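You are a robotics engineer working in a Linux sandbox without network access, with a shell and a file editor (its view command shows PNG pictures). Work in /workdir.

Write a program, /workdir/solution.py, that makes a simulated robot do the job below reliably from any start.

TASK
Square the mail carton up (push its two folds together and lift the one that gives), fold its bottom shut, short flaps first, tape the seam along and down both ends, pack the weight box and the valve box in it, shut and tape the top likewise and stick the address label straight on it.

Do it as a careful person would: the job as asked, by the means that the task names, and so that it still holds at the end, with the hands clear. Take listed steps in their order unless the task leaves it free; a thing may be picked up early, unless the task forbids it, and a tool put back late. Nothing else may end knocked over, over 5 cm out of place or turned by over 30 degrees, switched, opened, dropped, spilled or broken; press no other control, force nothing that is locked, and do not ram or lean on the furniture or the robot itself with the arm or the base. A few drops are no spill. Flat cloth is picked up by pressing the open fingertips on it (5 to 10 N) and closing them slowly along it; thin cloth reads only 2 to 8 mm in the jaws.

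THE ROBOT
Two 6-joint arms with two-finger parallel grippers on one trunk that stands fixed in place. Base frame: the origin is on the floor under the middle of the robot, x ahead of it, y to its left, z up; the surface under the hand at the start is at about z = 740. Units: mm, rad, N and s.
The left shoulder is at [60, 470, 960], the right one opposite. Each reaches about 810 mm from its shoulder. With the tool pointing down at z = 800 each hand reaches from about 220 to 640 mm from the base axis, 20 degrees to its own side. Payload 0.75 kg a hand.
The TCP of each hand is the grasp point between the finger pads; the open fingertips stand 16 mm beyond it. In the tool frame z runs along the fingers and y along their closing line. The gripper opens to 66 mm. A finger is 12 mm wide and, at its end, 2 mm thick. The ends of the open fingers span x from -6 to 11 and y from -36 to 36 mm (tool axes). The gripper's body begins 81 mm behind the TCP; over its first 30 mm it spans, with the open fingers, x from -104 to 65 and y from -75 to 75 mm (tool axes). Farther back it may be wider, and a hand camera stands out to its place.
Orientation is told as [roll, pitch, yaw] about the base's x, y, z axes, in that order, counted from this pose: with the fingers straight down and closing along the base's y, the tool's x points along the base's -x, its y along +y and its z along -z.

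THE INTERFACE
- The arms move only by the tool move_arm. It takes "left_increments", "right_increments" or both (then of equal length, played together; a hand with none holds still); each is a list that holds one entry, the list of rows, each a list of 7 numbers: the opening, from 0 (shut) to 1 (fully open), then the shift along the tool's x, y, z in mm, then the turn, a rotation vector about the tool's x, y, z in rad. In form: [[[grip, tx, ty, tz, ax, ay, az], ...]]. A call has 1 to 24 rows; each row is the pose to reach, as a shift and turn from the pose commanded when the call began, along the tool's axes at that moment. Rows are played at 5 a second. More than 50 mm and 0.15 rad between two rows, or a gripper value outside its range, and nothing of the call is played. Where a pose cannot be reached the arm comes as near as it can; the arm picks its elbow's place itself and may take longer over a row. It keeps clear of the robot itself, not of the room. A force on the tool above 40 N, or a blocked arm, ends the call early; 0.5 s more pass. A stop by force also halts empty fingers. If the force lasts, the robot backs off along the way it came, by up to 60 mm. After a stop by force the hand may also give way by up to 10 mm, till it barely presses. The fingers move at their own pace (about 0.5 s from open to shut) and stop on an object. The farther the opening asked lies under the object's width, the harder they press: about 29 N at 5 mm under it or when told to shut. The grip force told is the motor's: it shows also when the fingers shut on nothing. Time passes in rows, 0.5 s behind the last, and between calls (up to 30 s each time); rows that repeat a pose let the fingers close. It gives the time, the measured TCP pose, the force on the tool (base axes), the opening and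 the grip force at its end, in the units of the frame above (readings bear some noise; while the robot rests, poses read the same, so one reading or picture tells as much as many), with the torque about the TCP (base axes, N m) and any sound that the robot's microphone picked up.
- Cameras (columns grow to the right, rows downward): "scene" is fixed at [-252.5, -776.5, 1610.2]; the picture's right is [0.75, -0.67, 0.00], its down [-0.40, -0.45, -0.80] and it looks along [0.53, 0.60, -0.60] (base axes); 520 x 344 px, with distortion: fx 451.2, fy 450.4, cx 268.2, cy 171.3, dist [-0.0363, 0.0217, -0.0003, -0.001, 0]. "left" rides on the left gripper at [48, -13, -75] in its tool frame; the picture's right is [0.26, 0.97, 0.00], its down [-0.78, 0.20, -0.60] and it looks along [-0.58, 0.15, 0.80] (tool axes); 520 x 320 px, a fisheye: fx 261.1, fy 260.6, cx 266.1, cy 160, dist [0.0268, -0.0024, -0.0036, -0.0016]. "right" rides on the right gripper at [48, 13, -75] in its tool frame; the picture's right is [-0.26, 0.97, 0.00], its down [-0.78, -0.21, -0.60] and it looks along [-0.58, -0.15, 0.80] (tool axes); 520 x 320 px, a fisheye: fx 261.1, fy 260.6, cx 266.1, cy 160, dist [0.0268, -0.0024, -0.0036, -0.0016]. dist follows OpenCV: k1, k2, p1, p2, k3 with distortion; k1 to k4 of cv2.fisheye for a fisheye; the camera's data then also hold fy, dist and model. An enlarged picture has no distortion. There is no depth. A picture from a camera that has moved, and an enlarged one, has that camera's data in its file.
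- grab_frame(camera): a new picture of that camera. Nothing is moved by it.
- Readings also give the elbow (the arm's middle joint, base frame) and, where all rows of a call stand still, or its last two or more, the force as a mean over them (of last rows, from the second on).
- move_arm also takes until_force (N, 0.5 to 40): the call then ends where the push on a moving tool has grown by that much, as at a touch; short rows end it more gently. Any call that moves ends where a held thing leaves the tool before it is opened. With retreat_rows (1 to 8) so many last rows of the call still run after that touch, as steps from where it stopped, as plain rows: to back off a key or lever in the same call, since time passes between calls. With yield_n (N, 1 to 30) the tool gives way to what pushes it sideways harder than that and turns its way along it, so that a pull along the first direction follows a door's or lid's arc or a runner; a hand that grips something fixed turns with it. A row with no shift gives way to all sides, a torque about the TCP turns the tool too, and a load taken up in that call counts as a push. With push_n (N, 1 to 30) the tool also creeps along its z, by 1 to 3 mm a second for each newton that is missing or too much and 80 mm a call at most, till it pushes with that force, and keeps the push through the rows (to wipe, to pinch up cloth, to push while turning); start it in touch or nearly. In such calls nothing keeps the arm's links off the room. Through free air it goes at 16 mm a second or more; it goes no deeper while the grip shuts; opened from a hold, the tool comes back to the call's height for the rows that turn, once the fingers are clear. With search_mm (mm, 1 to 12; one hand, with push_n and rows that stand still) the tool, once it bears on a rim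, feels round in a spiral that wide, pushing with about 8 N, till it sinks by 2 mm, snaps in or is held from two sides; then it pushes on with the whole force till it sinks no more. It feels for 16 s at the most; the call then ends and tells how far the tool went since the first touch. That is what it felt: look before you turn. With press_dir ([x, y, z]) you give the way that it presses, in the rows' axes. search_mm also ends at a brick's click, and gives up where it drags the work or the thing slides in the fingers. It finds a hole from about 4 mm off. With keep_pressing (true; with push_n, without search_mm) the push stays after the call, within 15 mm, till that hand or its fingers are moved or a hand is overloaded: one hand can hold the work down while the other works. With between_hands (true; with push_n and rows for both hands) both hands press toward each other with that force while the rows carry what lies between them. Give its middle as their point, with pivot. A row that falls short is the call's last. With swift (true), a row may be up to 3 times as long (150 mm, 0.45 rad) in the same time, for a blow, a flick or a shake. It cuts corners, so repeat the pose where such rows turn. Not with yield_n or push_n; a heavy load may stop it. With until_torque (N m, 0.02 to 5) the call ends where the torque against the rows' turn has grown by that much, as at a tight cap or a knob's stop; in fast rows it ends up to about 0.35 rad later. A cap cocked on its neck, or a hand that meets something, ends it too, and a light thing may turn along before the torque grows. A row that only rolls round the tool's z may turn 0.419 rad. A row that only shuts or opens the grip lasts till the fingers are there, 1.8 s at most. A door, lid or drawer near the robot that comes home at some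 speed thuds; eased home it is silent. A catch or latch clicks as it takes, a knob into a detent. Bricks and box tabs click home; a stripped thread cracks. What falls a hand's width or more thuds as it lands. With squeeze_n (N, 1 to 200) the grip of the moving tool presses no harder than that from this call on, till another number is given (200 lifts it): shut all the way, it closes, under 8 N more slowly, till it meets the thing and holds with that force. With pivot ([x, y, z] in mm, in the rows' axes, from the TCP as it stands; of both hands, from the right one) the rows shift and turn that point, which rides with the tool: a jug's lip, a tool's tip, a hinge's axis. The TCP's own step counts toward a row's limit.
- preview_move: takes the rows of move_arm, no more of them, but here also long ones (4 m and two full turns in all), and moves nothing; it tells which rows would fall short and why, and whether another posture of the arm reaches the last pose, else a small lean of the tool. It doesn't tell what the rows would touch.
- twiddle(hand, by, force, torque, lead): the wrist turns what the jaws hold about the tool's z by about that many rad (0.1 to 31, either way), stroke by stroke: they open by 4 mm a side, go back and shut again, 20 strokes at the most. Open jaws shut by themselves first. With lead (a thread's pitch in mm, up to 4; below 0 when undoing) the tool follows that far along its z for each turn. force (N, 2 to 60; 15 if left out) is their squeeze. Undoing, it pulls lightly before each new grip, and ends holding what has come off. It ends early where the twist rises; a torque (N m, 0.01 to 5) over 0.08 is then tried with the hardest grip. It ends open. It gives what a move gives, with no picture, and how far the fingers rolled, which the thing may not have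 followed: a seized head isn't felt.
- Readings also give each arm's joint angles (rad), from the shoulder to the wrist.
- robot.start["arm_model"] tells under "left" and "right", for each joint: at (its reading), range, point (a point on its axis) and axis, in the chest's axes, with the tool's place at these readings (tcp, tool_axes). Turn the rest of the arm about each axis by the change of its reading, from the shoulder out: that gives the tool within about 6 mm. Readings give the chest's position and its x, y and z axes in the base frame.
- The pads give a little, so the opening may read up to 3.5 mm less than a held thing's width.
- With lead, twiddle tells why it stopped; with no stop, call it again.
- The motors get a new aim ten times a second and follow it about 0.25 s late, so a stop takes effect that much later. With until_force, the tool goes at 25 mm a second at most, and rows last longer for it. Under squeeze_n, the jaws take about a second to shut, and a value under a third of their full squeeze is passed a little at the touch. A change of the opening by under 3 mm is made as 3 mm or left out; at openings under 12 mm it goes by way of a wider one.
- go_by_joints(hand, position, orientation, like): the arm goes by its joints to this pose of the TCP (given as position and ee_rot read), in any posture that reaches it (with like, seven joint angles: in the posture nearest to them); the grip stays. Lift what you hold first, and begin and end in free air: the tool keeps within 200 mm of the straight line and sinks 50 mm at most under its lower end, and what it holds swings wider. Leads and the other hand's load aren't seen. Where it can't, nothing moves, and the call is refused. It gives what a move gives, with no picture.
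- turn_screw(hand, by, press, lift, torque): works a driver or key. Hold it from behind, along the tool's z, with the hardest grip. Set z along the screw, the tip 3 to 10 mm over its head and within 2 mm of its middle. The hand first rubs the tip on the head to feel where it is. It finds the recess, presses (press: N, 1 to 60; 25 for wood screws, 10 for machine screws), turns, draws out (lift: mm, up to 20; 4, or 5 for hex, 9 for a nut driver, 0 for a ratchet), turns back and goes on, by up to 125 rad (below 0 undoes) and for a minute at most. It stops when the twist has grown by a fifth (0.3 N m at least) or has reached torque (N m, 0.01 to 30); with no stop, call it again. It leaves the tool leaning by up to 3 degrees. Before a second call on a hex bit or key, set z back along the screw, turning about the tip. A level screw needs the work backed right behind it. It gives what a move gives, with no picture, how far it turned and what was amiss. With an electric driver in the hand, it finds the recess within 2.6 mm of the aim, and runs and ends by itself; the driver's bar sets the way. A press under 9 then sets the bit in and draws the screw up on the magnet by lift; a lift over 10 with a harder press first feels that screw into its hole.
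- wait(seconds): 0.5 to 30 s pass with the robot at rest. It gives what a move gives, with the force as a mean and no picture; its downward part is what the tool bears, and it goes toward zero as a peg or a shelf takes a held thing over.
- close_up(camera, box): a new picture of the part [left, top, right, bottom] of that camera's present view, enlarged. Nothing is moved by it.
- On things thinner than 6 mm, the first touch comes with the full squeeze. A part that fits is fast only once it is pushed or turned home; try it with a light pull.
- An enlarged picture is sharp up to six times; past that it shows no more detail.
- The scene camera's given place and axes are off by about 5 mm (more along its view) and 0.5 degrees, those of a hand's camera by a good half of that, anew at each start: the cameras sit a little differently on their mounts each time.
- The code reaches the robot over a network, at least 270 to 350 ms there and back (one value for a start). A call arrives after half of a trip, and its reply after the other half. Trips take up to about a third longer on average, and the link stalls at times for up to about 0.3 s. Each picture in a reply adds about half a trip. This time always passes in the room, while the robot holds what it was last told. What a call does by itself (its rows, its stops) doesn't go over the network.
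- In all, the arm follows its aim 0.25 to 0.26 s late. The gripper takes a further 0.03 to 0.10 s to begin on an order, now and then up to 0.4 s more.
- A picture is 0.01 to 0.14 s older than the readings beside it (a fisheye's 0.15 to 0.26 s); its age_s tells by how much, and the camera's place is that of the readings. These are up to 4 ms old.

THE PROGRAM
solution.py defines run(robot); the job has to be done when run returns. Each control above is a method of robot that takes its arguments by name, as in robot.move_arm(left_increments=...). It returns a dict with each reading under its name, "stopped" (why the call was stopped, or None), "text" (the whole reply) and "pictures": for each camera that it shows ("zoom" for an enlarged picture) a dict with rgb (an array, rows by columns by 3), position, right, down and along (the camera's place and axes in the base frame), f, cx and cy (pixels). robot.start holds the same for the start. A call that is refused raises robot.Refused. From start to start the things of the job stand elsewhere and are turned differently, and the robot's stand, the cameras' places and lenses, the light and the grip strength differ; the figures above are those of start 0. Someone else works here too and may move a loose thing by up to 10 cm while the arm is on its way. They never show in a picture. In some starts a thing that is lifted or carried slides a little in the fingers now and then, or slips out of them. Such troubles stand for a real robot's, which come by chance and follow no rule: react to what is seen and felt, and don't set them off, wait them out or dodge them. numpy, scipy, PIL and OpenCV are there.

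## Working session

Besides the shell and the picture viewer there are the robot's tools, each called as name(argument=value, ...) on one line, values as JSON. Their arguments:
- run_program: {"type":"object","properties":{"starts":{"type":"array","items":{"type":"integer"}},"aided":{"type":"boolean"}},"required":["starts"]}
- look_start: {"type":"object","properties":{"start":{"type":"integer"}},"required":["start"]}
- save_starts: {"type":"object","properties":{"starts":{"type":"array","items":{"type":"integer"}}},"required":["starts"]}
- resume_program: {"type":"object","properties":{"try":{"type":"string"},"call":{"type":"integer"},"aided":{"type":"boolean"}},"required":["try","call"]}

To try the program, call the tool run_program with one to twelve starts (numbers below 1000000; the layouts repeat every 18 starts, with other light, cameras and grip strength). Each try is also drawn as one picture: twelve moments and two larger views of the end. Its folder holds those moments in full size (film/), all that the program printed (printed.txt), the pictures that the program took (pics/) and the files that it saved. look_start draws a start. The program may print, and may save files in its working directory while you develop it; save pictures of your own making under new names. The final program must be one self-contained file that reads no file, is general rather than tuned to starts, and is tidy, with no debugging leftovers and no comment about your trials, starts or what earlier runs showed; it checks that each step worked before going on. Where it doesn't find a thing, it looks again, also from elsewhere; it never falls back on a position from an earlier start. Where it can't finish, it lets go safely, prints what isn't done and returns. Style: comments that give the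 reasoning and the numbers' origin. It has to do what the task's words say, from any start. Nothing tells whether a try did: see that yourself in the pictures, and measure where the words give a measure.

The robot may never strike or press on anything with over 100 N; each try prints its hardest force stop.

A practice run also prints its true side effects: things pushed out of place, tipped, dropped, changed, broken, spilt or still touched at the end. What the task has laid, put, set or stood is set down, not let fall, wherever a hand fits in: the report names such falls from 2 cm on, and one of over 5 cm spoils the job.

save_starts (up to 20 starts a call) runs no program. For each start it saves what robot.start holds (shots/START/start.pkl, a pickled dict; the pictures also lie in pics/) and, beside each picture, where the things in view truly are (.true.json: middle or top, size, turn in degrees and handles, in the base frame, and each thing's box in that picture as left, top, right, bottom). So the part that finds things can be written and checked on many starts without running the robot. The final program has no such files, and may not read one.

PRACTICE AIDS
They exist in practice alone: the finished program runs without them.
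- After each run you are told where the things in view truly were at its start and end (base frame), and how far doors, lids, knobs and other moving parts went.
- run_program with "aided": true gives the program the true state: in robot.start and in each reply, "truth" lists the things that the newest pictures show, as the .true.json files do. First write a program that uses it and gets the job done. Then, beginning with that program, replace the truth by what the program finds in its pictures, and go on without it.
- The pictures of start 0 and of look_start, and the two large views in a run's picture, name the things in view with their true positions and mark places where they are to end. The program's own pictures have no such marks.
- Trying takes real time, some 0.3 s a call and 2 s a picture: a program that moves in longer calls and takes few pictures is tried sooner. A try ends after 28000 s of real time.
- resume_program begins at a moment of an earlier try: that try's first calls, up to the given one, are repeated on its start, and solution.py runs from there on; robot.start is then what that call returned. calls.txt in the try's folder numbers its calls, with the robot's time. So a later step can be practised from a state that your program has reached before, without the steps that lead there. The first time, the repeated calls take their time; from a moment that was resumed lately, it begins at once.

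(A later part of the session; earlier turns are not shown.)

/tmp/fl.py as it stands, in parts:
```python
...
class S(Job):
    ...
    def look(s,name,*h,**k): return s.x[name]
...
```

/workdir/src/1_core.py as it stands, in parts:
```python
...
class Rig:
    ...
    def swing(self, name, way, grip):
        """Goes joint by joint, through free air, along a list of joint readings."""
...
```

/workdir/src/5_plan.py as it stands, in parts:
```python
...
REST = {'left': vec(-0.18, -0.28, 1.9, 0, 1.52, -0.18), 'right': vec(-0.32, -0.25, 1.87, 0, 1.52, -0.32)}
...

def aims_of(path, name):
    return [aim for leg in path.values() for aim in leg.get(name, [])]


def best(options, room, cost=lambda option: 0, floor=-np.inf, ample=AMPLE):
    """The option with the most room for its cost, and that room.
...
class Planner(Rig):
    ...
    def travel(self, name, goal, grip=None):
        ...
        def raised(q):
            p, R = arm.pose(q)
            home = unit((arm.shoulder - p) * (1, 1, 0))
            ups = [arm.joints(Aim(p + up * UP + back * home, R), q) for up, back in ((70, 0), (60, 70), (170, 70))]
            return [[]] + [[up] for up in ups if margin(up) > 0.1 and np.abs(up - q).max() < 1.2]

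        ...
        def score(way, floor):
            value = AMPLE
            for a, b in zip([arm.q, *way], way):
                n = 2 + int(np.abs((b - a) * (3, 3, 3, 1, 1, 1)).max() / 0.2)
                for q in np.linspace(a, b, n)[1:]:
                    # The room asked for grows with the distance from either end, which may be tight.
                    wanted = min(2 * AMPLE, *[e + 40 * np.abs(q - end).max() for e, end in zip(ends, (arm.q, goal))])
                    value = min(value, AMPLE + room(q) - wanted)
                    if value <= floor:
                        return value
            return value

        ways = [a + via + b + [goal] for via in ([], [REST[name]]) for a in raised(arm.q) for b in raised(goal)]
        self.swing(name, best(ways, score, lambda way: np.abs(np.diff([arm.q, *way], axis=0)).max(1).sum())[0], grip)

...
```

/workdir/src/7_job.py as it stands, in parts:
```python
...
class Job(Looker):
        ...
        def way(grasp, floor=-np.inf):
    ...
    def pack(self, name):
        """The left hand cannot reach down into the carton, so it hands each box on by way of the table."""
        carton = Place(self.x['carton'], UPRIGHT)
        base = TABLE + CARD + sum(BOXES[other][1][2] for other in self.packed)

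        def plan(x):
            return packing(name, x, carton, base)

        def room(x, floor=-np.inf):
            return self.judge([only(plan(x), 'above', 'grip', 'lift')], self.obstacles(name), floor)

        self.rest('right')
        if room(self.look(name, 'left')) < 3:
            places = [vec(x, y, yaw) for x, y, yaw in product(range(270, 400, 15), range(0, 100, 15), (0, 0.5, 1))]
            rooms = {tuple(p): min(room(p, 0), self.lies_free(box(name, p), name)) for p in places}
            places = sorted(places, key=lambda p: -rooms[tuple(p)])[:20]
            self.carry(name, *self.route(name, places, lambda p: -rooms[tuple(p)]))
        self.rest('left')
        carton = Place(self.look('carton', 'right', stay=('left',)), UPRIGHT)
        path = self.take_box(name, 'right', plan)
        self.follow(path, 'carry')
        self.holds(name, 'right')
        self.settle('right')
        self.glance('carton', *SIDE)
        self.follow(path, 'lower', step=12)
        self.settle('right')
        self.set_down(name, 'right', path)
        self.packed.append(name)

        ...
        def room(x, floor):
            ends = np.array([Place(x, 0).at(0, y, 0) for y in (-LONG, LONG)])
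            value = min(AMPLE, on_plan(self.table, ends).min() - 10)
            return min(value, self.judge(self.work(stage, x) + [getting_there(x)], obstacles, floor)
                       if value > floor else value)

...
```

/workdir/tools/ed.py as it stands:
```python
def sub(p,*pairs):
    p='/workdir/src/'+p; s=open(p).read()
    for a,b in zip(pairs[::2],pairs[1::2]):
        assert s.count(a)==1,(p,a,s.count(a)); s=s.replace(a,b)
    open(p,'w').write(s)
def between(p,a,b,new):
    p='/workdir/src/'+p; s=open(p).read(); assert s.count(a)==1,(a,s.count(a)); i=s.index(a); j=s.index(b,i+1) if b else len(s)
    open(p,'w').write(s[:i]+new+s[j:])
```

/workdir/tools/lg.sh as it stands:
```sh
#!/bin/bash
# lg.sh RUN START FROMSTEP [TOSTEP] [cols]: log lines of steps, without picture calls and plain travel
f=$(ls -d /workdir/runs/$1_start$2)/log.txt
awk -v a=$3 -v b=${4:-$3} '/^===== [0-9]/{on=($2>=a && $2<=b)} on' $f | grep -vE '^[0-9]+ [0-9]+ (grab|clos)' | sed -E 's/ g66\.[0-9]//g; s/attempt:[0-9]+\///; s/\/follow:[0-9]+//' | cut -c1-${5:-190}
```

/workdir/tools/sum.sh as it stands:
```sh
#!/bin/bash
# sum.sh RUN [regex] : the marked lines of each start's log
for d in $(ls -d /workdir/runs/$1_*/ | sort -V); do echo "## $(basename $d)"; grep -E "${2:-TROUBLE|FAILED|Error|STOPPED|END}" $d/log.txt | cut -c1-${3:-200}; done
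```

```bash
cd /workdir/tools; python3 - <<'E'
from ed import *
sub('5_plan.py','''def aims_of(path, name):''','''def bent_over(way):
    """The way with its passages through a straight wrist made by that joint alone; else a load may be refused."""
    points = way[:1]
    for a, b in zip(way, way[1:]):
        if a[4] * b[4] < 0:
            middle = a + (b - a) * a[4] / (a - b)[4]
            points += [np.r_[middle[:4], 0.25 * np.sign(q[4]), middle[5]] for q in (a, b)]
        points.append(b)
    return points


def aims_of(path, name):''',
'''            for a, b in zip([arm.q, *way], way):
                n = 2''','''            for a, b in zip(way, way[1:]):
                n = 2''',
'''        ways = [a + via + b + [goal] for via in ([], [REST[name]]) for a in raised(arm.q) for b in raised(goal)]
        self.swing(name, best(ways, score, lambda way: np.abs(np.diff([arm.q, *way], axis=0)).max(1).sum())[0], grip)''',
'''        ways = [bent_over([arm.q, *a, *via, *b, goal])
                for a, via, b in product(raised(arm.q), ([], [REST[name]]), raised(goal))]
        self.swing(name, best(ways, score, lambda way: np.abs(np.diff(way, axis=0)).max(1).sum())[0][1:], grip)''')
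sub('7_job.py',"if room(self.look(name, 'left')) < 3:","if room(self.look(name, 'left')) < 8:")
E
cd ..; for s in 4 6 13; do echo "## $s"; bash tools/lg.sh 077 $s 6 6 170 | awk '/gun_held|held/{on=1} on' | sed -n 1,26p; done; cat /tmp/b.py; cat tools/unf.py
```

```text
## 4
@ held [ 63.  -47.2 -16.9  10.3] n 122 w0.00 sig [0.2 0.5 0.2 0.3] est c [ 12.3 -16.9  46.7] h [-27.7   0.7 -31.7] true c [ 12.  -16.2  46.5] h [-30.5   0.6 -36.7]
262 618 tape:394 r[549 -469 1020] e[2 -1 2] F[-12 5 -8] g21.6
263 619 seal:411/tape:395 r[548 -468 1019] e[1 0 1] F[2 0 -1] g21.6
264 622 tape:396 r[529 -436 1025] e[2 -1 -1] F[17 -10 -3] g23.0 heard: rip
265 624 tape:396 r[529 -436 1061] e[2 -1 -5] F[5 -6 -10] g22.7 heard: rip
266 630 tape:396 r[522 -424 1083] e[1 -1 -1] F[0 0 7] g22.3 heard: rip, rip
267 636 tape:396 r[465 -331 1116] e[0 -1 -2] F[11 1 6] g22.3 heard: rip, rip, rip
268 639 tape:396 r[436 -282 1127] e[-1 -1 0] F[6 2 5] g22.3 heard: rip
269 644 tape:397 l[436 -103 942] e[2 1 1] F[14 -11 29] g0.0
270 650 tape:398 r[379 -183 1132] e[0 -1 4] F[-4 -8 0] g21.6 heard: rip, rip, rip
271 655 tape:398 r[322 -87 1116] e[0 -1 4] F[-2 -11 1] g22.0 heard: rip, rip
272 660 tape:398 r[282 -21 1093] e[-1 0 2] F[-2 -16 -1] g22.3 heard: rip, rip
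273 665 tape:398 r[257 17 1055] e[-4 1 -2] F[1 23 -2] g21.6
274 667 tape:398 r[268 5 1063] e[0 -1 -2] F[-1 23 -1] g22.3 heard: rip
275 669 tape:398 r[269 4 1023] e[2 -2 -2] F[0 24 -2] g22.3
276 675 tape:399 r[306 -60 1130] e[-2 2 -1] F[-1 0 -9] g22.7 heard: snap
277 677 tape:399 r[319 -84 1178] e[-2 2 0] F[-1 1 -10] g22.3
278 682 tape:400 l[425 -86 1001] e[1 0 1] F[12 -14 1] g0.4 r[490 -374 1199] e[-3 2 4] F[-10 -1 -13] g22.0
279 688 seal:413/lay_gun:351 r[496 -490 1068] e[2 8 9] F[1 0 -1] g21.6
280 692 seal:413/lay_gun:351 r[429 -611 921] e[4 1 0] F[0 0 0] g21.6
281 697 lay_gun:352 r[435 -612 788] e[11 0 17] F[-12 2 29] g22.0
282 700 lay_gun:356 r[435 -612 788] e[11 0 17] F[0 -1 -1] g59.8
283 702 lay_gun:357 r[430 -609 881] e[6 2 0] F[-1 1 -6] g59.8
284 708 seal:414 r[413 -436 1011] e[3 1 3] F[0 0 -6] g65.9
285 711 seal:414 r[360 -367 1070] e[1 1 2] F[2 -1 -5] g65.9
286 714 seal:414 l[281 -50 985] e[1 -1 0] F[2 -3 4] g65.9
## 6
@ held [ 51.6 -52.5 -17.   -2.7] n 250 w0.00 sig [0.4 0.4 0.1 0.3] est c [ 34.7 -17.   39.4] h [-19.9   0.6 -29.6] true c [ 33.5 -15.4  39.3] h [-23.9   1.8 -35.3]
277 647 tape:394 r[571 -452 1024] e[2 -1 2] F[-10 4 -5] g21.7
278 648 seal:411/tape:395 r[571 -451 1023] e[2 0 1] F[0 0 -2] g21.7
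279 650 seal:411/tape:395 r[568 -451 1019] e[-1 0 -3] F[11 -3 -3] g21.7
280 651 seal:411/tape:395 r[570 -452 1020] e[0 -1 -2] F[1 0 -8] g21.7
281 652 seal:411/tape:395 r[570 -452 1025] e[1 -1 3] F[-11 4 -6] g21.7
282 654 tape:396 r[549 -418 1031] e[1 1 1] F[16 -10 -3] g23.1 heard: rip
283 657 tape:396 r[548 -418 1069] e[0 1 0] F[5 -6 -9] g23.0 heard: rip
284 662 tape:396 r[540 -408 1088] e[0 -1 -1] F[0 -1 6] g22.0 heard: rip
285 668 tape:396 r[476 -317 1121] e[-2 -1 -2] F[8 0 5] g22.2 heard: rip, rip, rip
286 671 tape:396 r[443 -268 1132] e[-2 0 -1] F[8 2 7] g22.0 heard: rip
287 677 tape:397 l[423 -98 941] e[2 0 1] F[12 -13 29] g0.0
288 682 tape:398 r[381 -175 1135] e[1 -2 3] F[-2 -7 2] g21.7 heard: rip, rip
289 688 tape:398 r[315 -82 1118] e[-2 -2 2] F[-1 -8 0] g21.8 heard: rip, rip, rip
290 692 tape:398 r[273 -17 1094] e[-1 -1 -1] F[0 -12 -1] g22.5 heard: rip, rip
291 698 tape:398 r[238 31 1050] e[-4 1 -2] F[-1 2 -1] g21.7
292 699 tape:398 r[237 31 1043] e[-5 1 -2] F[1 2 0] g21.7
293 700 tape:398 r[247 18 1050] e[0 -4 -3] F[-2 18 -3] g22.8 heard: rip
294 703 tape:398 r[250 18 1012] e[2 -4 -2] F[-2 4 0] g22.8
295 709 tape:399 r[290 -47 1117] e[-5 1 1] F[1 5 -4] g22.4 heard: snap
296 712 tape:399 r[313 -79 1184] e[-4 1 1] F[0 2 -8] g22.1
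297 716 tape:400 l[412 -83 997] e[3 0 -3] F[10 -12 0] g0.0 r[504 -358 1205] e[-3 1 5] F[-9 -1 -12] g21.8
298 722 seal:413/lay_gun:351 r[440 -593 1045] e[6 10 11] F[0 -1 0] g21.7
299 725 seal:413/lay_gun:351 r[327 -683 921] e[1 -1 0] F[0 -1 0] g21.7
300 730 lay_gun:352 r[331 -684 773] e[4 -2 2] F[-1 -1 3] g21.8
301 733 lay_gun:356 r[332 -683 773] e[5 -2 2] F[0 1 0] g59.7
## 13
@ held [ 55.1 -52.5 -18.3  -7. ] n 116 w0.01 sig [0.8 0.5 0.1 0.5] est c [ 35.7 -18.3  39.1] h [-14.6  -0.7 -33.1] true c [ 31.7 -18.1  39.4] h [-25.3  -0.9 -34.2]
292 742 tape:394 r[560 -468 1030] e[-1 -1 7] F[-11 4 -7] g21.8
293 743 seal:411/tape:395 r[562 -468 1024] e[1 -1 1] F[-10 3 -6] g21.8
294 746 tape:396 r[542 -434 1029] e[0 -1 -3] F[15 -9 -3] g23.5 heard: rip
295 748 tape:396 r[542 -434 1065] e[0 0 -5] F[3 -6 -10] g23.1 heard: rip
296 754 tape:396 r[537 -421 1085] e[2 0 -4] F[2 -1 7] g22.1 heard: rip | K[414 -215 876] y30 t90 bb91 bt-0 fb91 ft1 lb95 lt0 lw90 rb95
297 760 tape:396 r[481 -327 1119] e[0 -1 -4] F[10 0 7] g22.4 heard: rip, rip, rip
298 763 tape:396 r[451 -276 1130] e[0 0 -3] F[8 2 5] g22.4 heard: rip
299 769 tape:397 l[439 -108 941] e[2 0 1] F[10 -14 26] g0.0 | K[414 -216 876] y30 t90 bb91 bt-0 fb91 ft1 lb95 lt0 lw90 rb95
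300 774 tape:398 r[396 -176 1134] e[1 -1 2] F[-1 -3 4] g21.8 | K[414 -215 877] y30 t90 bb91 bt-1 fb91 ft1 lb95 lt0 lw90 rb95
301 780 tape:398 r[341 -78 1115] e[2 0 0] F[-1 -10 1] g22.1 heard: snap | K[413 -215 877] y30 t90 bb91 bt-1 fb91 ft2 lb95 lt0 lw90 rb95
302 784 tape:398 r[303 -11 1092] e[2 0 -2] F[-2 -16 -1] g22.8
303 790 tape:398 r[272 36 1047] e[-1 -1 -5] F[0 21 -2] g21.8
304 791 tape:398 r[271 37 1048] e[-2 -1 4] F[1 10 -3] g21.8
305 793 tape:398 r[281 29 1049] e[3 0 -3] F[-2 18 -4] g22.4 heard: rip | K[413 -215 877] y30 t90 bb91 bt-1 fb90 ft2 lb95 lt0 lw90 rb95
306 796 tape:398 r[282 27 1005] e[4 -2 -7] F[-1 8 -3] g22.4 heard: rip, rip
307 801 tape:399 r[319 -40 1113] e[0 4 -2] F[-1 0 -8] g22.4 heard: snap
308 804 tape:399 r[338 -75 1181] e[-1 2 -2] F[0 0 -10] g22.4
309 809 tape:400 l[429 -89 993] e[2 1 -7] F[14 -14 0] g0.0 r[508 -370 1200] e[2 1 0] F[-4 0 -7] g22.1 | K[413 -216 876] y30 t90 bb91 bt-1 fb90 ft2 lb94 lt0 lw90 rb95
310 816 seal:413/lay_gun:351 r[332 -522 1079] e[0 1 -1] F[6 -3 -1] g21.8
311 821 seal:413/lay_gun:351 r[319 -534 921] e[2 0 0] F[-1 -1 1] g21.8
312 826 lay_gun:352 r[318 -533 771] e[1 1 0] F[-2 1 2] g21.8 | K[414 -216 876] y30 t90 bb91 bt-1 fb90 lb94 lt0 lw90 rb95 rt0
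313 828 lay_gun:356 r[318 -533 771] e[2 0 0] F[0 0 2] g59.8
314 831 lay_gun:357 r[320 -533 883] e[3 1 2] F[-2 -1 -6] g59.8
315 836 seal:414 r[371 -429 1002] e[3 1 2] F[-1 -1 -5]
316 840 seal:414 r[360 -372 1069] e[2 1 2] F[0 -1 -5] | K[414 -216 876] y30 t90 bb91 bt-1 fb90 ft2 lb94 lt0 lw90 rb95 rt0
import sys; sys.path.insert(0,'/workdir/tools')
from unf import *
def tape_shades(views, carton):
    along = (np.arange(18) - 8.5) * 20.5
    wall = np.abs(along) > END
    normals = np.where(wall[:, None], np.outer(np.sign(along), carton.R[:, 1]), UP)
    out=[]
    for view in views:
        def shade(*across):
            rows = []
            for x, s in product(across, (-4, 4)):
                points = np.array([carton.at(x, np.clip(y, -END, END), FACE - max(abs(y) - END, 0)) for y in along + s])
                facing = (unit(view.place()[0] - points) * normals).sum(1) > 0.2
                u, v = np.clip(view.pixels(points)[0] + 0.5, 0, (view.hue.shape[1]-1, view.hue.shape[0]-1)).astype(int).T
                rows.append(np.where(facing & view.shows(view.hue[...,1] < -0.15, points), view.hue[v, u, 1], np.nan))
            return np.mean(rows,0)
        out.append(shade(-13,13)-np.fmax(shade(-42,-36),shade(36,42)))
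    return np.array(out)
for run,ns in (('074_start0',(580,581,582)),('074_start0',(694,695,696)),('074_start3',(732,733,734)),('074_start8',(646,647,648)),('073_start3',(271,272,273)),('073_start3',(197,198,199))):
    V,M,T=load(run,ns=ns); new={}
    for v in V: new.update(v.truth)
    try: p,R=kpose(new)
    except Exception as e: print(run,ns,'nok'); continue
    y=R[:,1]; x=np.r_[p[:2],shortest(np.arctan2(-y[0],y[1])),0,[1.57]*3]; h=UPRIGHT if p[2]<830 else BOTTOM_UP
    f=fit(V,lambda x:[standing(x,h)],x,np.r_[ANYWHERE,.05,.01,.01,.01])
    print(run,ns)
    for v,r in zip(V,tape_shades(V,Place(f.x,h))): print('  %-6s'%v.cam,' '.join('   .' if np.isnan(k) else '%4d'%(100*k) for k in r))
"""unf.py RUN n1,n2.. : unfolded near wall / top / far wall of each view, pose from the truth"""
from off import *
def kpose(new):
    P=[];Q=[]
    for k,t in new.items():
        w=k.split()
        if k=='mail carton': P.append(vec(0,0,-86.75)); Q.append(t['centre'])
        elif w[:2]==['mail','carton'] and w[2]!='inside':
            p={'left':vec(0,121.75,0),'right':vec(0,-121.75,0),'front':vec(0,0,-86.75),'back':vec(0,0,86.75)}[w[2]]
            if w[3]=='wall': P.append(p); Q.append(t['centre'])
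            else: P.append(p+vec((47 if p[1] else 51)*(1 if w[3]=='top' else -1),0,0)); Q.append(t['pivot'])
    P,Q=np.array(P),np.array(Q); R=Rotation.align_vectors(Q-Q.mean(0),P-P.mean(0))[0].as_matrix()
    return Q.mean(0)-R@P.mean(0),R
def unfold(v,c,half=70):
    s,x=np.meshgrid(np.arange(-END-110,END+110),np.arange(-half,half)); s=s.ravel()
    P=np.column_stack([x.ravel(),np.clip(s,-END,END),FACE-np.maximum(abs(s)-END,0)]); N=np.where((abs(s)>END)[:,None],np.outer(np.sign(s),(0,1,0)),UP)@c.R.T
    P=c.p+P@c.R.T; uv,ok=v.pixels(P); ok&=(unit(v.place()[0]-P)*N).sum(1)>.1
    o=cv2.remap(v.rgb,*np.float32(uv.T).reshape(2,2*half,-1),cv2.INTER_LINEAR)*ok.reshape(2*half,-1,1).astype(np.uint8)
    for k in (110,int(110+2*END)): o[:8,k]=o[-8:,k]=255
    for k in range(0,110,20): o[:4,110-k]=o[:4,int(110+2*END)+k]=255
    return o
if __name__=='__main__':
    ims=[]
    for run,ns in zip(sys.argv[1::2],sys.argv[2::2]):
        V,M,T=load(run,ns=eval('['+ns+']')); new={}
        for v in V: new.update(v.truth)
        p,R=kpose(new); y=R[:,1]; x=np.r_[p[:2],shortest(np.arctan2(-y[0],y[1])),0,[1.57]*3]; h=UPRIGHT if p[2]<830 else BOTTOM_UP
        f=fit(V,lambda x:[standing(x,h)],x,np.r_[ANYWHERE,.05,.01,.01,.01]); ims+=[unfold(v,Place(f.x,h)) for v in V]
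    ims+=[ims[0]*0]*(-len(ims)%3); cv2.imwrite('/workdir/pics/m.png',np.vstack([np.hstack(ims[i:i+3]) for i in range(0,len(ims),3)])[...,::-1])
```

```bash
cd /workdir; for s in 4 6 13; do echo "## $s"; grep -B7 "@ tape lies" runs/077_start$s/log.txt | grep -E "grab|clos|tape lies" | cut -c1-60; done; cat tools/off.py
```

```text
## 4
287 714 grab:left attempt:559/seal:414 | K[406 -213 876] y30
288 714 grab:right attempt:559/seal:414 | K[405 -213 876] y3
289 714 clos:scene attempt:559/seal:414 | K[406 -213 876] y3
@ tape lies False
392 973 grab:left attempt:559/seal:414 | K[414 -212 876] y32
393 973 grab:right attempt:559/seal:414
394 973 clos:scene attempt:559/seal:414
@ tape lies True
668 1562 grab:left attempt:559/seal:414
669 1562 grab:right attempt:559/seal:414
670 1562 clos:scene attempt:559/seal:414
@ tape lies True
## 6
306 747 grab:left attempt:559/seal:414 | K[399 -208 876] y35
307 747 grab:right attempt:559/seal:414
308 747 clos:scene attempt:559/seal:414
@ tape lies False
414 1006 grab:left attempt:559/seal:414 | K[402 -206 876] y3
415 1006 grab:right attempt:559/seal:414
416 1006 clos:scene attempt:559/seal:414
@ tape lies True
683 1580 grab:left attempt:559/seal:414
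684 1580 grab:right attempt:559/seal:414
685 1580 clos:scene attempt:559/seal:414
@ tape lies True
## 13
318 843 grab:left attempt:559/seal:414
319 843 grab:right attempt:559/seal:414 | K[413 -216 876] y3
320 843 clos:scene attempt:559/seal:414
@ tape lies False
401 1057 grab:left attempt:559/seal:414
402 1057 grab:right attempt:559/seal:414
403 1057 clos:scene attempt:559/seal:414
@ tape lies True
680 1690 grab:left attempt:559/seal:414
681 1690 grab:right attempt:559/seal:414
682 1690 clos:scene attempt:559/seal:414
@ tape lies True
"""offline helpers: from off import *"""
import sys,glob,pickle,json,time,numpy as np
exec(compile(''.join(open(f).read() for f in sorted(glob.glob('/workdir/src/[1-7]_*.py'))),'src','exec'))
np.set_printoptions(precision=1,suppress=True,linewidth=200); D=np.degrees
def load(d,step=None,ns=None):
    d=glob.glob(f'/workdir/runs/{d}')[0]; M={'left':Arm('left'),'right':Arm('right'),'scene':Stand()}; V=[]
    for r in pickle.load(open(d+'/views.pkl','rb')):
        if step and r['step']!=step or ns and r['n'] not in ns: continue
        p=dict(r['pic']); p['rgb']=cv2.imdecode(np.frombuffer(p['rgb'],np.uint8),1); m=M[r['cam']]
        if r['cam']!='scene': m.read(r['reply'])
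        for h in M: M[h].cal=r['cal'][h].copy()
        v=View(p,m); v.rgb=p['rgb']; v.truth=r['truth']; v.n=r['n']; v.cam=r['cam']; V.append(v)
    return V,M,json.load(open(d+'/truth.json'))
COL={'table':(0,110,110),'card':(190,140,80),'yellow':(255,240,0),'blue':(40,60,255),'red':(255,0,0),'white':(255,255,255)}
def classes(v):
    o=np.zeros_like(v.rgb); o[:]=110; o[v.dark]=30
    for k,c in COL.items(): o[v.mask[k]]=c
    return o
def overlay(v,bodies=(),colours=()):
    o=v.rgb.copy(); eye,axes=v.place()
    for c in colours:
        uv,ok=v.pixels(eye+v.outline(c)[0]@axes.T*100)
        for p in uv[ok]: o[int(p[1]+.5),int(p[0]+.5)]=(255,0,255)
    for b in bodies:
        e=silhouette(b,eye); uv,ok=v.pixels(eye+edge_planes(b,eye,*e)[0]*100)
        for p in uv[ok]: cv2.circle(o,(int(p[0]+.5),int(p[1]+.5)),1,(0,0,255),-1)
    return o
def mont(ims,cols,sc=1,f='/workdir/pics/m.png'):
    ims=[cv2.resize(np.pad(i,((0,max(0,344-i.shape[0])),(0,max(0,520-i.shape[1])),(0,0)))[:344,:520],None,fx=sc,fy=sc,interpolation=cv2.INTER_AREA) for i in ims]
    ims+=[ims[0]*0]*(-len(ims)%cols); cv2.imwrite(f,np.vstack([np.hstack(ims[i:i+cols]) for i in range(0,len(ims),cols)])[...,::-1])
```

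```bash
cd /workdir/tools; python3 unf.py 077_start4 287,288,289 077_start4 392,393,394 077_start6 306,307,308 077_start6 414,415,416 077_start13 318,319,320
```

```text
(no output)
```

View /workdir/pics/m.png

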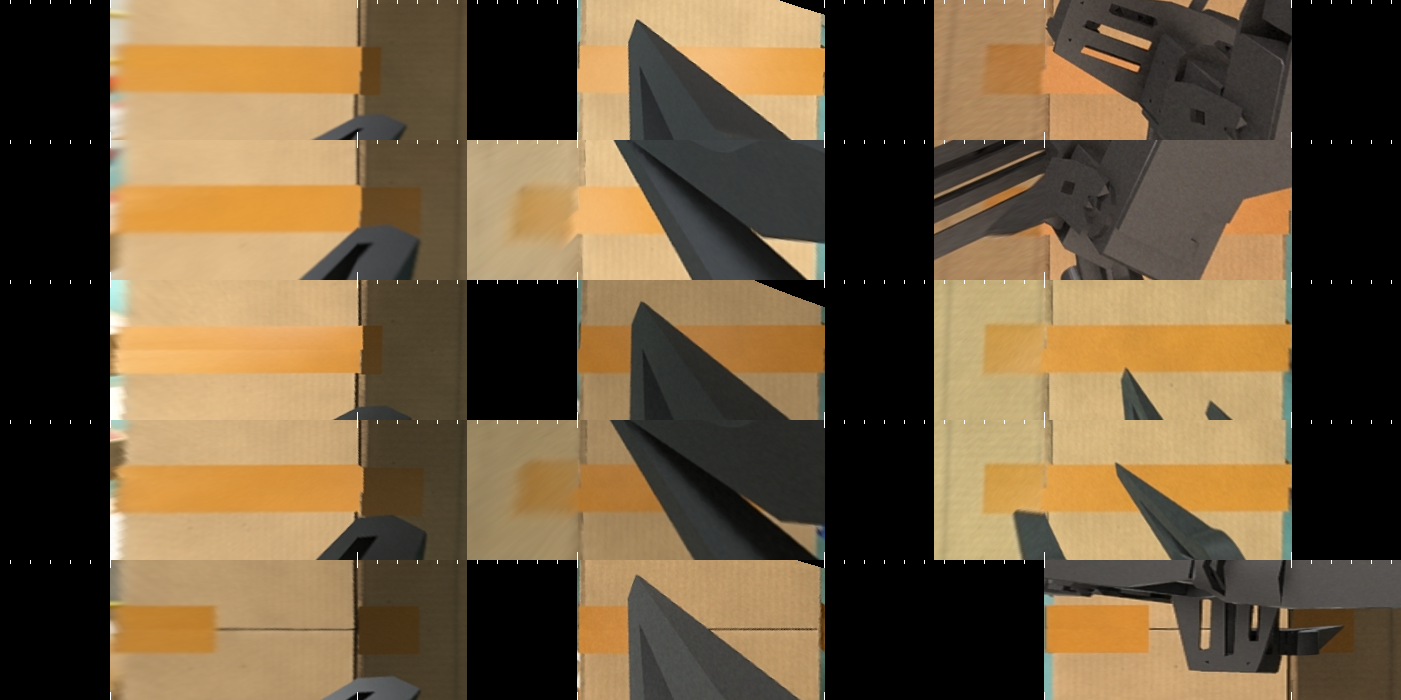

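```bash
cd /workdir; bash tools/sum.sh 077 "@ held" 200; grep -B4 "@ held" runs/077_start13/log.txt | grep -E "grab|clos" | cut -c1-40|head -3;  grep -B4 "@ held" runs/077_start4/log.txt | grep -E "grab|clos" | cut -c1-40 | head -3; cat src/3_things.py
```

```text
## 077_start1
@ held [ 53.7 -49.  -16.1  -3.6] n 108 w0.00 sig [0.4 0.4 0.1 0.4] est c [ 31.9 -16.1  37.3] h [-20.2   1.5 -33.6] true c [ 29.1 -19.2  40.8] h [-27.1  -2.  -33.5]
@ held [ 52.5 -49.4 -16.1  -3.2] n 156 w0.01 sig [0.4 0.4 0.1 0.3] est c [ 32.6 -16.1  37.3] h [-20.9   1.5 -32.6] true c [ 30.7 -19.1  39.7] h [-26.8  -2.  -34.9]
## 077_start2
@ held [ 49.8 -51.6 -17.2  -5.7] n 253 w0.00 sig [0.4 0.4 0.1 0.5] est c [ 37.6 -17.2  35.7] h [-19.1   0.4 -31.5] true c [ 39.9 -16.7  32. ] h [-19.8   0.7 -40.6]
@ held [ 51.8 -52.6 -17.6  -1.9] n 247 w0.00 sig [0.4 0.4 0.1 0.5] est c [ 34.  -17.6  40.1] h [-20.5   0.  -29. ] true c [ 37.  -15.6  35.9] h [-19.9   1.6 -37.8]
## 077_start4
@ held [ 63.  -47.2 -16.9  10.3] n 122 w0.00 sig [0.2 0.5 0.2 0.3] est c [ 12.3 -16.9  46.7] h [-27.7   0.7 -31.7] true c [ 12.  -16.2  46.5] h [-30.5   0.6 -36.7]
@ held [ 53.3 -49.7 -17.   -5.1] n 178 w0.00 sig [0.2 0.4 0.1 0.4] est c [ 33.9 -17.   36.8] h [-18.8   0.6 -33.8] true c [ 33.6 -16.6  36.4] h [-22.3   0.8 -38.2]
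@ held [ 54.2 -48.8 -16.5  -2.6] n 154 w0.00 sig [0.2 0.4 0.1 0.3] est c [ 30.7 -16.5  38.1] h [-20.8   1.1 -33.3] true c [ 30.6 -15.6  37.6] h [-24.1   0.4 -38. ]
## 077_start6
@ held [ 51.6 -52.5 -17.   -2.7] n 250 w0.00 sig [0.4 0.4 0.1 0.3] est c [ 34.7 -17.   39.4] h [-19.9   0.6 -29.6] true c [ 33.5 -15.4  39.3] h [-23.9   1.8 -35.3]
@ held [ 51.5 -52.3 -16.9  -3.2] n 241 w0.00 sig [0.4 0.5 0.1 0.3] est c [ 35.1 -16.9  39. ] h [-19.7   0.7 -29.9] true c [ 34.2 -16.1  38.9] h [-23.3   1.4 -35.5]
@ held [ 53.2 -51.9 -15.9  -4.3] n 212 w0.00 sig [0.4 0.4 0.1 0.4] est c [ 34.5 -15.9  39. ] h [-18.2   1.7 -31.4] true c [ 33.7 -15.3  38.9] h [-23.3   2.5 -36. ]
## 077_start9
@ held [ 54.2 -51.8 -17.3  -0.4] n 129 w0.00 sig [0.3 0.4 0.2 0.4] est c [ 30.6 -17.3  41.8] h [-20.9   0.3 -29.6] true c [ 37.1 -14.9  30.8] h [-16.7   3.  -45.5]
@ held [ 54.1 -51.5 -17.2  -2.4] n 169 w0.00 sig [0.3 0.4 0.1 0.3] est c [ 32.2 -17.2  40.3] h [-19.4   0.4 -30.9] true c [ 38.6 -16.   30.6] h [-16.3   1.4 -46.2]
## 077_start10
@ held [ 54.5 -53.3 -16.   -0.9] n 253 w0.00 sig [0.3 0.5 0.1 0.4] est c [ 31.7 -16.   42.9] h [-19.4   1.6 -28.7] true c [ 33.8 -17.6  40.2] h [-20.7  -1.2 -36.8]
@ held [ 51.  -52.6 -15.9  -7.3] n 224 w0.00 sig [0.3 0.5 0.1 0.4] est c [ 38.8 -15.9  36.2] h [-16.6   1.7 -32.1] true c [ 40.2 -17.5  32.5] h [-19.1  -1.  -40.3]
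## 077_start13
@ held [ 55.1 -52.5 -18.3  -7. ] n 116 w0.01 sig [0.8 0.5 0.1 0.5] est c [ 35.7 -18.3  39.1] h [-14.6  -0.7 -33.1] true c [ 31.7 -18.1  39.4] h [-25.3  -0.9 -34.2]
@ held [ 52.1 -50.4 -18.6  -3.3] n 118 w0.00 sig [0.4 0.4 0.1 0.4] est c [ 33.6 -18.6  37.7] h [-20.5  -1.  -31.7] true c [ 28.7 -18.4  39.7] h [-27.5  -0.9 -35.8]
@ held [ 53.3 -50.8 -18.6  -3.6] n 133 w0.01 sig [0.5 0.4 0.1 0.4] est c [ 33.2 -18.6  38.6] h [-19.3  -1.  -32. ] true c [ 28.8 -18.3  39.6] h [-27.5  -0.8 -34.6]
289 738 grab:left tape:388/gun_held:379
290 738 grab:right tape:388/gun_held:379
291 738 clos:scene tape:388/gun_held:379
259 615 grab:left tape:388/gun_held:379
260 615 grab:right tape:388/gun_held:379
261 615 clos:scene tape:388/gun_held:379
# ---------------------------------------------------------------------------- the things
# All sizes are measured on the things. A pose x begins with x, y and yaw on the table.

EYE = np.eye(3)
CARD = 3.5                    # thickness of the card
WIDE, LONG = 85, 120          # half the carton between its creases, across and along the seam
DEEP = {'long': 51, 'short': 47}      # from its middle to the creases of the flaps
FLAP = 86
FACE = DEEP['long'] + CARD / 2        # from its middle to a shut face
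END = LONG + CARD                     # ... to the outside of an end wall
RIM = DEEP['long'] + FLAP             # ... and to the edge of an open flap
BOTTOM_UP, UPRIGHT = TABLE + RIM - 1, TABLE + FACE     # heights of its middle


def carton_blocks(shear, upper=(0, 0, 0), lower=(0, 0, 0)):
    """The carton with z along its tube and y along the seam; shear 0 is square, -pi/2 flat.

    upper and lower give how far the short flaps, the long flap at +x and that at -x are folded in.
    """
    across = vec(np.cos(shear), np.sin(shear), 0)
    blocks = []
    for s in (1, -1):
        walls = (('long', s * WIDE * across, rz((1 - s) * np.pi / 2), LONG - 0.4, 1 + (s < 0)),
                 ('short', vec(0, s * LONG, 0), rz(shear + s * np.pi / 2), WIDE - 2.4, 0))
        for kind, inner, R, half, k in walls:         # R's x is the wall's outward normal
            middle = inner + R[:, 0] * CARD / 2
            blocks.append((middle, R, (CARD / 2, half + 1, DEEP[kind])))
            for end, folds in ((1, upper), (-1, lower)):
                F = R @ ry(-end * folds[k])
                blocks.append((middle + end * (DEEP[kind] * UP + FLAP / 2 * F[:, 2]), F,
                               (CARD / 2, half - 1, FLAP / 2)))
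    return blocks


def lying_middle(x):
    """Middle and axes of the carton as it lies on its front wall, bottom towards the robot.

    x holds the pose of the front wall and the angle by which the carton is open.
    """
    R = rz(x[2]) @ ry(-np.pi / 2)
    return vec(x[0], x[1], TABLE) + R @ vec(CARD + WIDE * np.sin(x[3]), -WIDE * np.cos(x[3]), 0), R


def lying(x):
    return shape(carton_blocks(x[3] - np.pi / 2), *lying_middle(x), 'card')


def flat(x):
    return lying((*x[:3], 0.035))        # the folds keep it 2 degrees open


def standing(x, height):
    """The carton on end; x goes on with its shear and the folds of its upper flaps."""
    lower = (np.pi / 2,) * 3 if height == UPRIGHT else (0, 0, 0)
    return shape(carton_blocks(x[3], x[4:7], lower), vec(x[0], x[1], height), rz(x[2]), 'card')


def solid(body, yaw):
    """One block round the whole shape."""
    points = corners(body).reshape(-1, 3) @ rz(yaw)
    low, high = points.min(0), points.max(0)
    return shape([((low + high) / 2, EYE, (high - low) / 2)], ZERO, rz(yaw))


BOXES = {'weight box': ('blue', vec(120, 55, 36)), 'valve box': ('yellow', vec(110, 52, 40))}


def box(name, x, base=TABLE, less=0):
    colour, size = BOXES[name]
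    return shape([((size - less)[2] / 2 * UP, EYE, (size - less) / 2)], vec(x[0], x[1], base), rz(x[2]), colour)


def box_seen(name, x, base=TABLE):
    return box(name, x, base, vec(0.7, 0.7, 3.3))      # its colour ends short of its edges


LABEL_Z = TABLE + 75          # height of the label on its feeder
LABEL_HALF = vec(57, 38, 0.3)


def label(x, z=LABEL_Z):
    """The label, whose white blooms by 1 mm; its x points from the free end into the feeder."""
    return shape([(ZERO, EYE, LABEL_HALF + (1, 1, 0))], vec(x[0], x[1], z - 1), rz(x[2]), 'white')


PINCH = 19        # mm of the label's free end that the jaws take


def pinching(skew):
    """Axes of a hand that pinches the label, in the label's frame."""
    return rz(skew) @ rx(-np.pi / 2) @ ry(np.pi / 2)


def label_held(x):
    """The label in the tool frame, by the hand's skew, its shift along and across, and two droops."""
    R, p, blocks = EYE, ZERO, []
    for droop in (0, *x[3:]):
        R = R @ ry(droop)
        blocks.append((p + 19 * R[:, 0], R, (19.5, 39, 0.3)))
        p = p + 38 * R[:, 0]
    axes = pinching(x[0]).T
    return shape(blocks, TIP - axes @ vec(PINCH + x[1], x[2], 0), axes, 'white')


def feeder(x):
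    """The feeder and the label's free end, which is rigid and must not be pressed on."""
    return shape([((26, 0, -37.5), EYE, (59, 60, 37.5)), (ZERO, EYE, LABEL_HALF + 4 * UP)],
                 vec(x[0], x[1], LABEL_Z), rz(x[2]))


# The tape gun's frame: x towards its nose, z along the roller's axis, up as it lies.
GUN_Z = TABLE + 29
ROLLER = vec(141, -50.5, 0)           # the roller's middle
ROLLER_R = 12
HANDLE = ((-88, -17, 0), EYE, (62.5, 10, 13.5))
HUB = [((36, 10.5, 25), rz(a), (36, 7.2, 0.5)) for a in np.arange(8) * np.pi / 8]      # a disc
GUN_RED = shape([HANDLE] + HUB, ZERO, EYE, 'red')
GUN_BULK = shape([HANDLE, ((120, -38, 0), EYE, (33, 25, 29))]
                 + [((37, 10, 0), rz(a), (53, 22, 29)) for a in np.arange(4) * np.pi / 4], ZERO, EYE)


def gun(x, part=GUN_RED):
    return moved(part, vec(x[0], x[1], GUN_Z), rz(x[2]))


PLATFORM = shape([((0, 0, 805), EYE, (181, 700, 34))], ZERO, EYE)      # the robot's own, with its margin


@lru_cache(None)
def hand(name, grip):
    """A gripper in its tool frame: rail, housing, camera, wrist and the tapering fingers."""
    jaw, lens = 33 * grip, -13 * SIDE[name]
    spans = [((-25, -75, -111), (25, 75, -81)), ((-104, -22, -135), (-25, 22, -85)),
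             ((25, lens - 9, -100), (62, lens + 9, -66)), ((-32, -32, -230), (32, 32, -111))]
    for tip, root, half, thick in ((16, 0, 7, 5), (0, -15, 9, 10), (-15, -32, 12, 17), (-32, -50, 15, 24),
                                   (-50, -81, 20, 38)):
        spans += [((-half, jaw, root), (half, jaw + thick, tip)), ((-half, -jaw - thick, root), (half, -jaw, tip))]
    body = shape([(np.add(a, b) / 2, EYE, np.subtract(b, a) / 2) for a, b in spans], ZERO, EYE)
    return body, cloud(body)
```

```bash
cd /workdir; cat src/2_see.py
```

```text
# ---------------------------------------------------------------------------- the vision

class Stand:
    """The scene camera's mount; `cal` holds its turn and shift."""
    SPREAD = np.r_[[0.009] * 3, [6] * 3]

    def __init__(self):
        self.cal = np.zeros(6)

    def place(self, view):
        return view.origin + self.cal[3:], turn(self.cal[:3]) @ view.axes


class View:
    """A picture, sorted into the colours of the things, and the camera that took it."""

    def __init__(self, picture, mount):
        self.mount = mount
        self.origin = np.array(picture['position'])
        self.axes = np.column_stack([picture[k] for k in ('right', 'down', 'along')])
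        if isinstance(mount, Arm):
            p, R = mount.told
            self.q, self.origin, self.axes = mount.now, R.T @ (self.origin - p), R.T @ self.axes
        self.focal = vec(picture['f'], picture.get('fy', picture['f']))
        self.middle = vec(picture['cx'], picture['cy'])
        self.fisheye = picture.get('model') == 'fisheye'
        k = np.r_[picture.get('dist', []), np.zeros(5)]
        self.dist = k[:4] if self.fisheye else k[:2]       # the other terms are under 0.3 px
        # Log colour ratios hardly change with the light. The cast is taken out by the teal table,
        # whose ratios are green/red 0.32 and blue/green -0.025.
        r, g, b = np.log(cv2.GaussianBlur(np.float32(picture['rgb']), (0, 0), 0.7) + 2).transpose(2, 0, 1)
        gr, bg = g - r, b - g
        teal = (gr > 0.19) & (np.abs(bg) < 0.17) & (g > 4.2)
        if teal.sum() > 1500:
            gr = gr - np.clip(np.median(gr[teal]) - 0.32, -0.04, 0.08)
            bg = bg - np.median(bg[teal]) - 0.025
        level = np.median(g[teal]) if teal.any() else 5.0
        self.hue = np.dstack([gr, bg, 0.1 * g])
        lit = g > 3.3
        white = (np.abs(gr) < 0.13) & (np.abs(bg + 0.01) < 0.1) & (g > min(level + 0.08, 5.48))
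        self.mask = {'table': lit & (gr > 0.19) & (np.abs(bg + 0.025) < 0.15),
                     'card': lit & (gr < 0.08) & (gr > -0.55) & (bg < -0.17) & (bg > -0.5),
                     'yellow': lit & (gr < 0.15) & (gr > -0.35) & (bg <= -0.5),
                     'blue': lit & (gr > 0.2) & (bg > 0.24),
                     'red': lit & (gr < -0.5) & (bg > -0.3),
                     'white': filled(cv2.morphologyEx(np.uint8(white), cv2.MORPH_CLOSE, np.ones((3, 3))))}
        self.dark = (np.abs(gr) < 0.19) & (np.abs(bg) < 0.17) & (g < level - 0.3) | ~lit
        self.outlines = {}

    def place(self):
        return self.mount.place(self)

    def stretch(self, r):
        return 1 + sum(k * r ** (2 * i + 2) for i, k in enumerate(self.dist))

    def pixels(self, points):
        """Where points of the base frame show, and whether they are inside the picture."""
        origin, axes = self.place()
        d = (points - origin) @ axes
        off = np.hypot(d[:, 0], d[:, 1]) + 1e-9
        angle = np.minimum(np.arctan2(off, d[:, 2]), 1.3)
        r = angle if self.fisheye else np.tan(np.minimum(angle, 0.9))
        uv = self.middle + self.focal * d[:, :2] * (r * self.stretch(r) / off)[:, None]
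        size = vec(*self.hue.shape[1::-1])
        return uv, (angle < 1.15) & ((uv > 1) & (uv < size - 2)).all(1)

    def rays(self, uv):
        """Unit rays of pixels, in the camera's axes."""
        xy = (uv - self.middle) / self.focal
        r = seen = np.linalg.norm(xy, axis=1) + 1e-9
        for _ in range(6):
            r = seen / self.stretch(r)
        angle = r if self.fisheye else np.arctan(r)
        return np.column_stack([xy * (np.sin(angle) / seen)[:, None], np.cos(angle)])

    def sample(self, layer, points):
        """A layer of the picture, such as a mask, where the points show; 0 outside the picture."""
        uv, inside = self.pixels(points)
        u, v = np.where(inside[:, None], uv + 0.5, 0).astype(int).T
        return inside * layer[v, u]

    def outline(self, colour):
        """Rays along a colour's border and their outward directions.

        Only borders against what lies behind the thing count, so an arm in front adds no edge.
        """
        if colour not in self.outlines:
            mask = self.mask[colour]
            behind = {'white': ~mask, 'red': ~mask & ~self.dark}.get(colour, self.mask['table'])
            v, u = np.nonzero(mask & (cv2.erode(np.uint8(mask), np.ones((3, 3))) == 0))
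            soft = cv2.GaussianBlur(np.float32(mask), (0, 0), 1.5)
            normal = unit(np.column_stack([-g[v, u] for g in np.gradient(soft)[::-1]]) + 1e-9)[::3]
            uv = np.column_stack([u, v])[::3]
            steps = np.arange(-3, 4.6, 0.5)
            line = (uv[:, None] + steps[:, None] * normal[:, None]).transpose(2, 0, 1)[::-1]
            good = (map_coordinates(np.uint8(mask), line[:, :, :3], order=0).all(1)
                    & map_coordinates(np.uint8(behind), line[:, :, -2:], order=0).all(1))
            uv, normal = uv[good], normal[good]
            hue = np.dstack([map_coordinates(self.hue[..., c], line[:, good], order=1) for c in range(3)])
            hue = hue - hue[:, :1]
            share = np.einsum('nsc,nc->ns', hue, hue[:, -1]) / ((hue[:, -1] ** 2).sum(1)[:, None] + 1e-9)
            # The edge lies where the colour is half way over, to a fraction of a pixel.
            uv = uv + normal * (steps[-1] + 0.25 - 0.5 * np.clip(2 * share - 0.5, 0, 1).sum(1))[:, None]
            along = self.rays(uv + normal[:, ::-1] * (-1, 1)) - self.rays(uv)
            self.outlines[colour] = self.rays(uv), unit(np.cross(along, self.rays(uv)))
        return self.outlines[colour]


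def filled(mask):
    outer = cv2.findContours(mask, cv2.RETR_EXTERNAL, cv2.CHAIN_APPROX_SIMPLE)[0]
    return cv2.drawContours(np.zeros_like(mask), outer, -1, 1, -1) > 0


# A shape is a union of blocks: arrays of their middles, axes and half sizes.
Shape = namedtuple('Shape', 'middle axes half colour')
CORNERS = np.array([(x, y, z) for x in (-1, 1) for y in (-1, 1) for z in (-1, 1)], float)
EDGE_MIDDLES = np.array([np.roll((0, a, b), k) for k in range(3) for a in (-1, 1) for b in (-1, 1)], float)


def shape(blocks, p, R, colour=None):
    """Blocks given as (middle, axes, half sizes) in a thing's own frame, put at its pose."""
    middle, axes, half = (np.array(part, float) for part in zip(*blocks))
    return moved(Shape(middle, axes, half, colour), p, R)


def joined(*bodies):
    return Shape(*(np.concatenate([body[k] for body in bodies]) for k in range(3)), bodies[0].colour)


def moved(body, p, R):
    return body._replace(middle=p + body.middle @ R.T, axes=R @ body.axes)


def corners(body):
    return body.middle[:, None] + np.einsum('nij,nkj->nki', body.axes, CORNERS * body.half[:, None])


def bounds(body):
    """The middle of a shape and half of its greatest extent."""
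    points = corners(body).reshape(-1, 3)
    return (points.min(0) + points.max(0)) / 2, np.ptp(points, axis=0).max() / 2


def cloud(body):
    """Points on the faces of a shape's blocks, 20 mm apart at most."""
    points = []
    for middle, axes, half in zip(*body[:3]):
        grid = np.stack(np.meshgrid(*[np.linspace(-1, 1, 2 + int(h / 10)) for h in half]), -1).reshape(-1, 3)
        points.append(middle + (grid[np.abs(grid).max(1) == 1] * half) @ axes.T)
    return np.vstack(points)


def distance(points, body):
    """From the nearest of the points to the shape; negative inside it."""
    d = np.abs((points - body.middle[:, None]) @ body.axes) - body.half[:, None]
    return (np.linalg.norm(np.maximum(d, 0), axis=2) + np.minimum(d.max(2), 0)).min()


def edge_planes(body, eye, block, point, along):
    """Rays from the eye to points on the blocks' edges, and the planes through eye and edge."""
    ray = body.middle[block] + np.einsum('nij,nj->ni', body.axes[block], point * body.half[block]) - eye
    return unit(ray), unit(np.cross(ray, np.einsum('nij,nj->ni', body.axes[block], along)))


def silhouette(body, eye):
    """Points every 6 mm on those edges that bound the shape as seen from the eye."""
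    local = np.einsum('nji,nj->ni', body.axes, eye - body.middle)
    facing = (local[:, None] * EDGE_MIDDLES > body.half[:, None]).sum(2)
    block, edge = np.nonzero(facing == 1)
    along = 1 - np.abs(EDGE_MIDDLES[edge])
    count = 1 + ((along * body.half[block]).sum(1) / 3).astype(int)
    t = np.concatenate([(2 * np.arange(n) + 1) / n - 1 for n in count])
    block, edge, along = (np.repeat(a, count, 0) for a in (block, edge, along))
    point = EDGE_MIDDLES[edge] + t[:, None] * along
    ray, normal = edge_planes(body, eye, block, point, along)
    outward = np.sign(np.einsum('ni,ni->n', normal, eye - body.middle[block]))[:, None]
    # A ray 2.5 mm beside a true outline point misses every block.
    beside = ray + normal * outward * 2.5 / np.linalg.norm(local, axis=1).mean()
    slope = 1 / (np.einsum('bji,nj->nbi', body.axes, beside) + 1e-12)
    near, reach = -local * slope, body.half * np.abs(slope)
    free = ((near - reach).max(2) > (near + reach).min(2)).all(1)
    return block[free], point[free], (along * outward)[free]


Fit = namedtuple('Fit', 'x sigma points wrong')
PIXEL = 260       # errors are counted in pixels of a hand camera


def fit(views, model, prior, spread, start=None, gates=(24, 16, 10, 6, 4, 3, 3)):
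    """Fits model(x), a list of shapes, to the outlines of their colours in all views.

    Each outline point is paired with the nearest silhouette point that faces the same way, within
    a gate that narrows. Gives x, its standard errors, the number of points that agree and the
    share of the shapes through which the table shows, which is near 0 if the fit is right.
    """
    x = np.array(prior if start is None else start, float)
    for gate in gates:
        pairs = []
        for (n, body), view in product(enumerate(model(x)), views):
            rays, normals = view.outline(body.colour)
            eye, axes = view.place()
            edges = silhouette(body, eye)
            if len(rays) and len(edges[0]):
                ray, normal = (a @ axes for a in edge_planes(body, eye, *edges))
                scale = PIXEL if view.fisheye else 2 * PIXEL      # the scene camera is farther off
                far, k = cKDTree(np.hstack([ray * scale, normal * gate])).query(
                    np.hstack([rays * scale, normals * gate]))
                near = (far < gate + 3) & (np.einsum('ni,ni->n', normal[k], normals) > 0.8)
                if near.any():
                    pairs.append((n, view, rays[near] * scale, [e[k[near]] for e in edges]))

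        def errors(x):
            bodies, places = model(x), {view: view.place() for view in views}
            return np.concatenate([[]] + [
                np.einsum('ni,ni->n', edge_planes(bodies[n], places[view][0], *edges)[1] @ places[view][1], rays)
                for n, view, rays, edges in pairs])

        error = errors(x)
        slopes = np.column_stack([(errors(x + d) - error) * 1e3 for d in np.diag(spread) / 1e3])
        # The points of one outline share their errors, so an outline counts for 40 of them at most.
        trust = np.concatenate([[]] + [np.full(len(pair[2]), 40 / (40 + len(pair[2]))) for pair in pairs])
        change = np.zeros(len(x))
        for _ in range(4):
            weight = trust / (1 + ((error + slopes @ change) * 3 / gate) ** 2) * min(1, 6 / gate) ** 2
            normal_matrix = slopes.T @ (slopes * weight[:, None]) + np.eye(len(x))
            change = -np.linalg.solve(normal_matrix, slopes.T @ (weight * error) + (x - prior) / spread)
        x = x + change * spread
    table = own = 0.1
    for body, view in product(model(x), views):
        inner = (body.middle[:, None] + 0.75 * (corners(body) - body.middle[:, None])).reshape(-1, 3)
        table += view.sample(view.mask['table'], inner).sum()
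        own += view.sample(view.mask[body.colour], inner).sum()
    return Fit(x, np.sqrt(np.diag(np.linalg.inv(normal_matrix))) * spread,
               int((np.abs(error + slopes @ change) < 1.5).sum()), table / (table + own))


CELL = 4          # mm a cell in plans of the table, which cover all that the arms reach
PLAN = np.dstack(np.meshgrid(np.arange(120, 860, CELL), np.arange(-900, 800, CELL), indexing='ij'))


def votes(views, colour, z):
    """For each cell of the plan, in how many views its point at height z has the colour."""
    points = np.column_stack([PLAN.reshape(-1, 2), np.full(PLAN.size // 2, z)])
    return sum(np.float32(v.sample(v.mask[colour], points)) for v in views).reshape(PLAN.shape[:2])


def footprint(body, origin, size):
    """The cells that a shape covers, in a plan whose first cell lies at the origin."""
    plan = np.zeros(size, np.uint8)
    for block in corners(body):
        cv2.fillConvexPoly(plan, cv2.convexHull(np.int32((block[:, 1::-1] - origin[::-1]) / CELL + 0.5)), 1)
    return filled(plan)


def search(views, model, yaws, zone):
    """Rough x, y and yaw of a thing: where, in the zone, its footprint best covers its colour."""
    body = model(vec(0, 0, 0))
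    z = bounds(body)[0][2]
    own, table = votes(views, body.colour, z), votes(views, 'table', z)
    evidence = (own - table) / (own + table + 0.5)
    n = int(np.linalg.norm(corners(body)[..., :2], axis=2).max() / CELL) + 6
    best = []
    for yaw in yaws:
        inside = footprint(model(vec(0, 0, yaw)), vec(-n, -n) * CELL, (2 * n + 1,) * 2)
        ring = (cv2.dilate(np.uint8(inside), np.ones((9, 9))) > 0) & ~inside
        score = cv2.filter2D(evidence, -1, np.float32(inside / inside.sum() - 0.4 * ring / ring.sum()),
                             borderType=cv2.BORDER_CONSTANT)
        score[~zone] = -9
        best.append((score.max(), *PLAN.reshape(-1, 2)[score.argmax()], yaw))
    return vec(*max(best)[1:])


def find(views, model, guesses, spread):
    """The fit that most points agree with, from each guess and from a search round the first."""
    x = guesses[0]
    turns = np.arange(-7, 8) if len(x) > 3 else np.arange(-14, 15)      # a small thing may have spun
    moved_to = search(views, lambda p: model(np.r_[p, x[3:]]), x[2] + 0.11 * turns, around(x, 160))
    fits = [fit(views, lambda x: [model(x)], guess, spread) for guess in [*guesses, np.r_[moved_to, x[3:]]]]
    return max(fits, key=lambda f: f.points * (1 - f.wrong) ** 4)


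def sure(found):
    return found.points > 40 and found.wrong < 0.12 and found.sigma[:2].max() < 2.5 and found.sigma[2] < 0.025


def around(p, radius):
    return np.linalg.norm(PLAN - p[:2], axis=2) < radius


def depth(mask):
    """For each cell of the plan, how far inside the mask it lies; negative outside it."""
    inside, outside = (cv2.distanceTransform(np.uint8(m), cv2.DIST_L2, 5) for m in (mask, ~mask))
    return (inside - outside) * CELL


def on_plan(plan, points):
    cells = np.clip((points[:, :2] - PLAN[0, 0]) / CELL + 0.5, 0, vec(*plan.shape) - 1).astype(int)
    return plan[cells[:, 0], cells[:, 1]]
```

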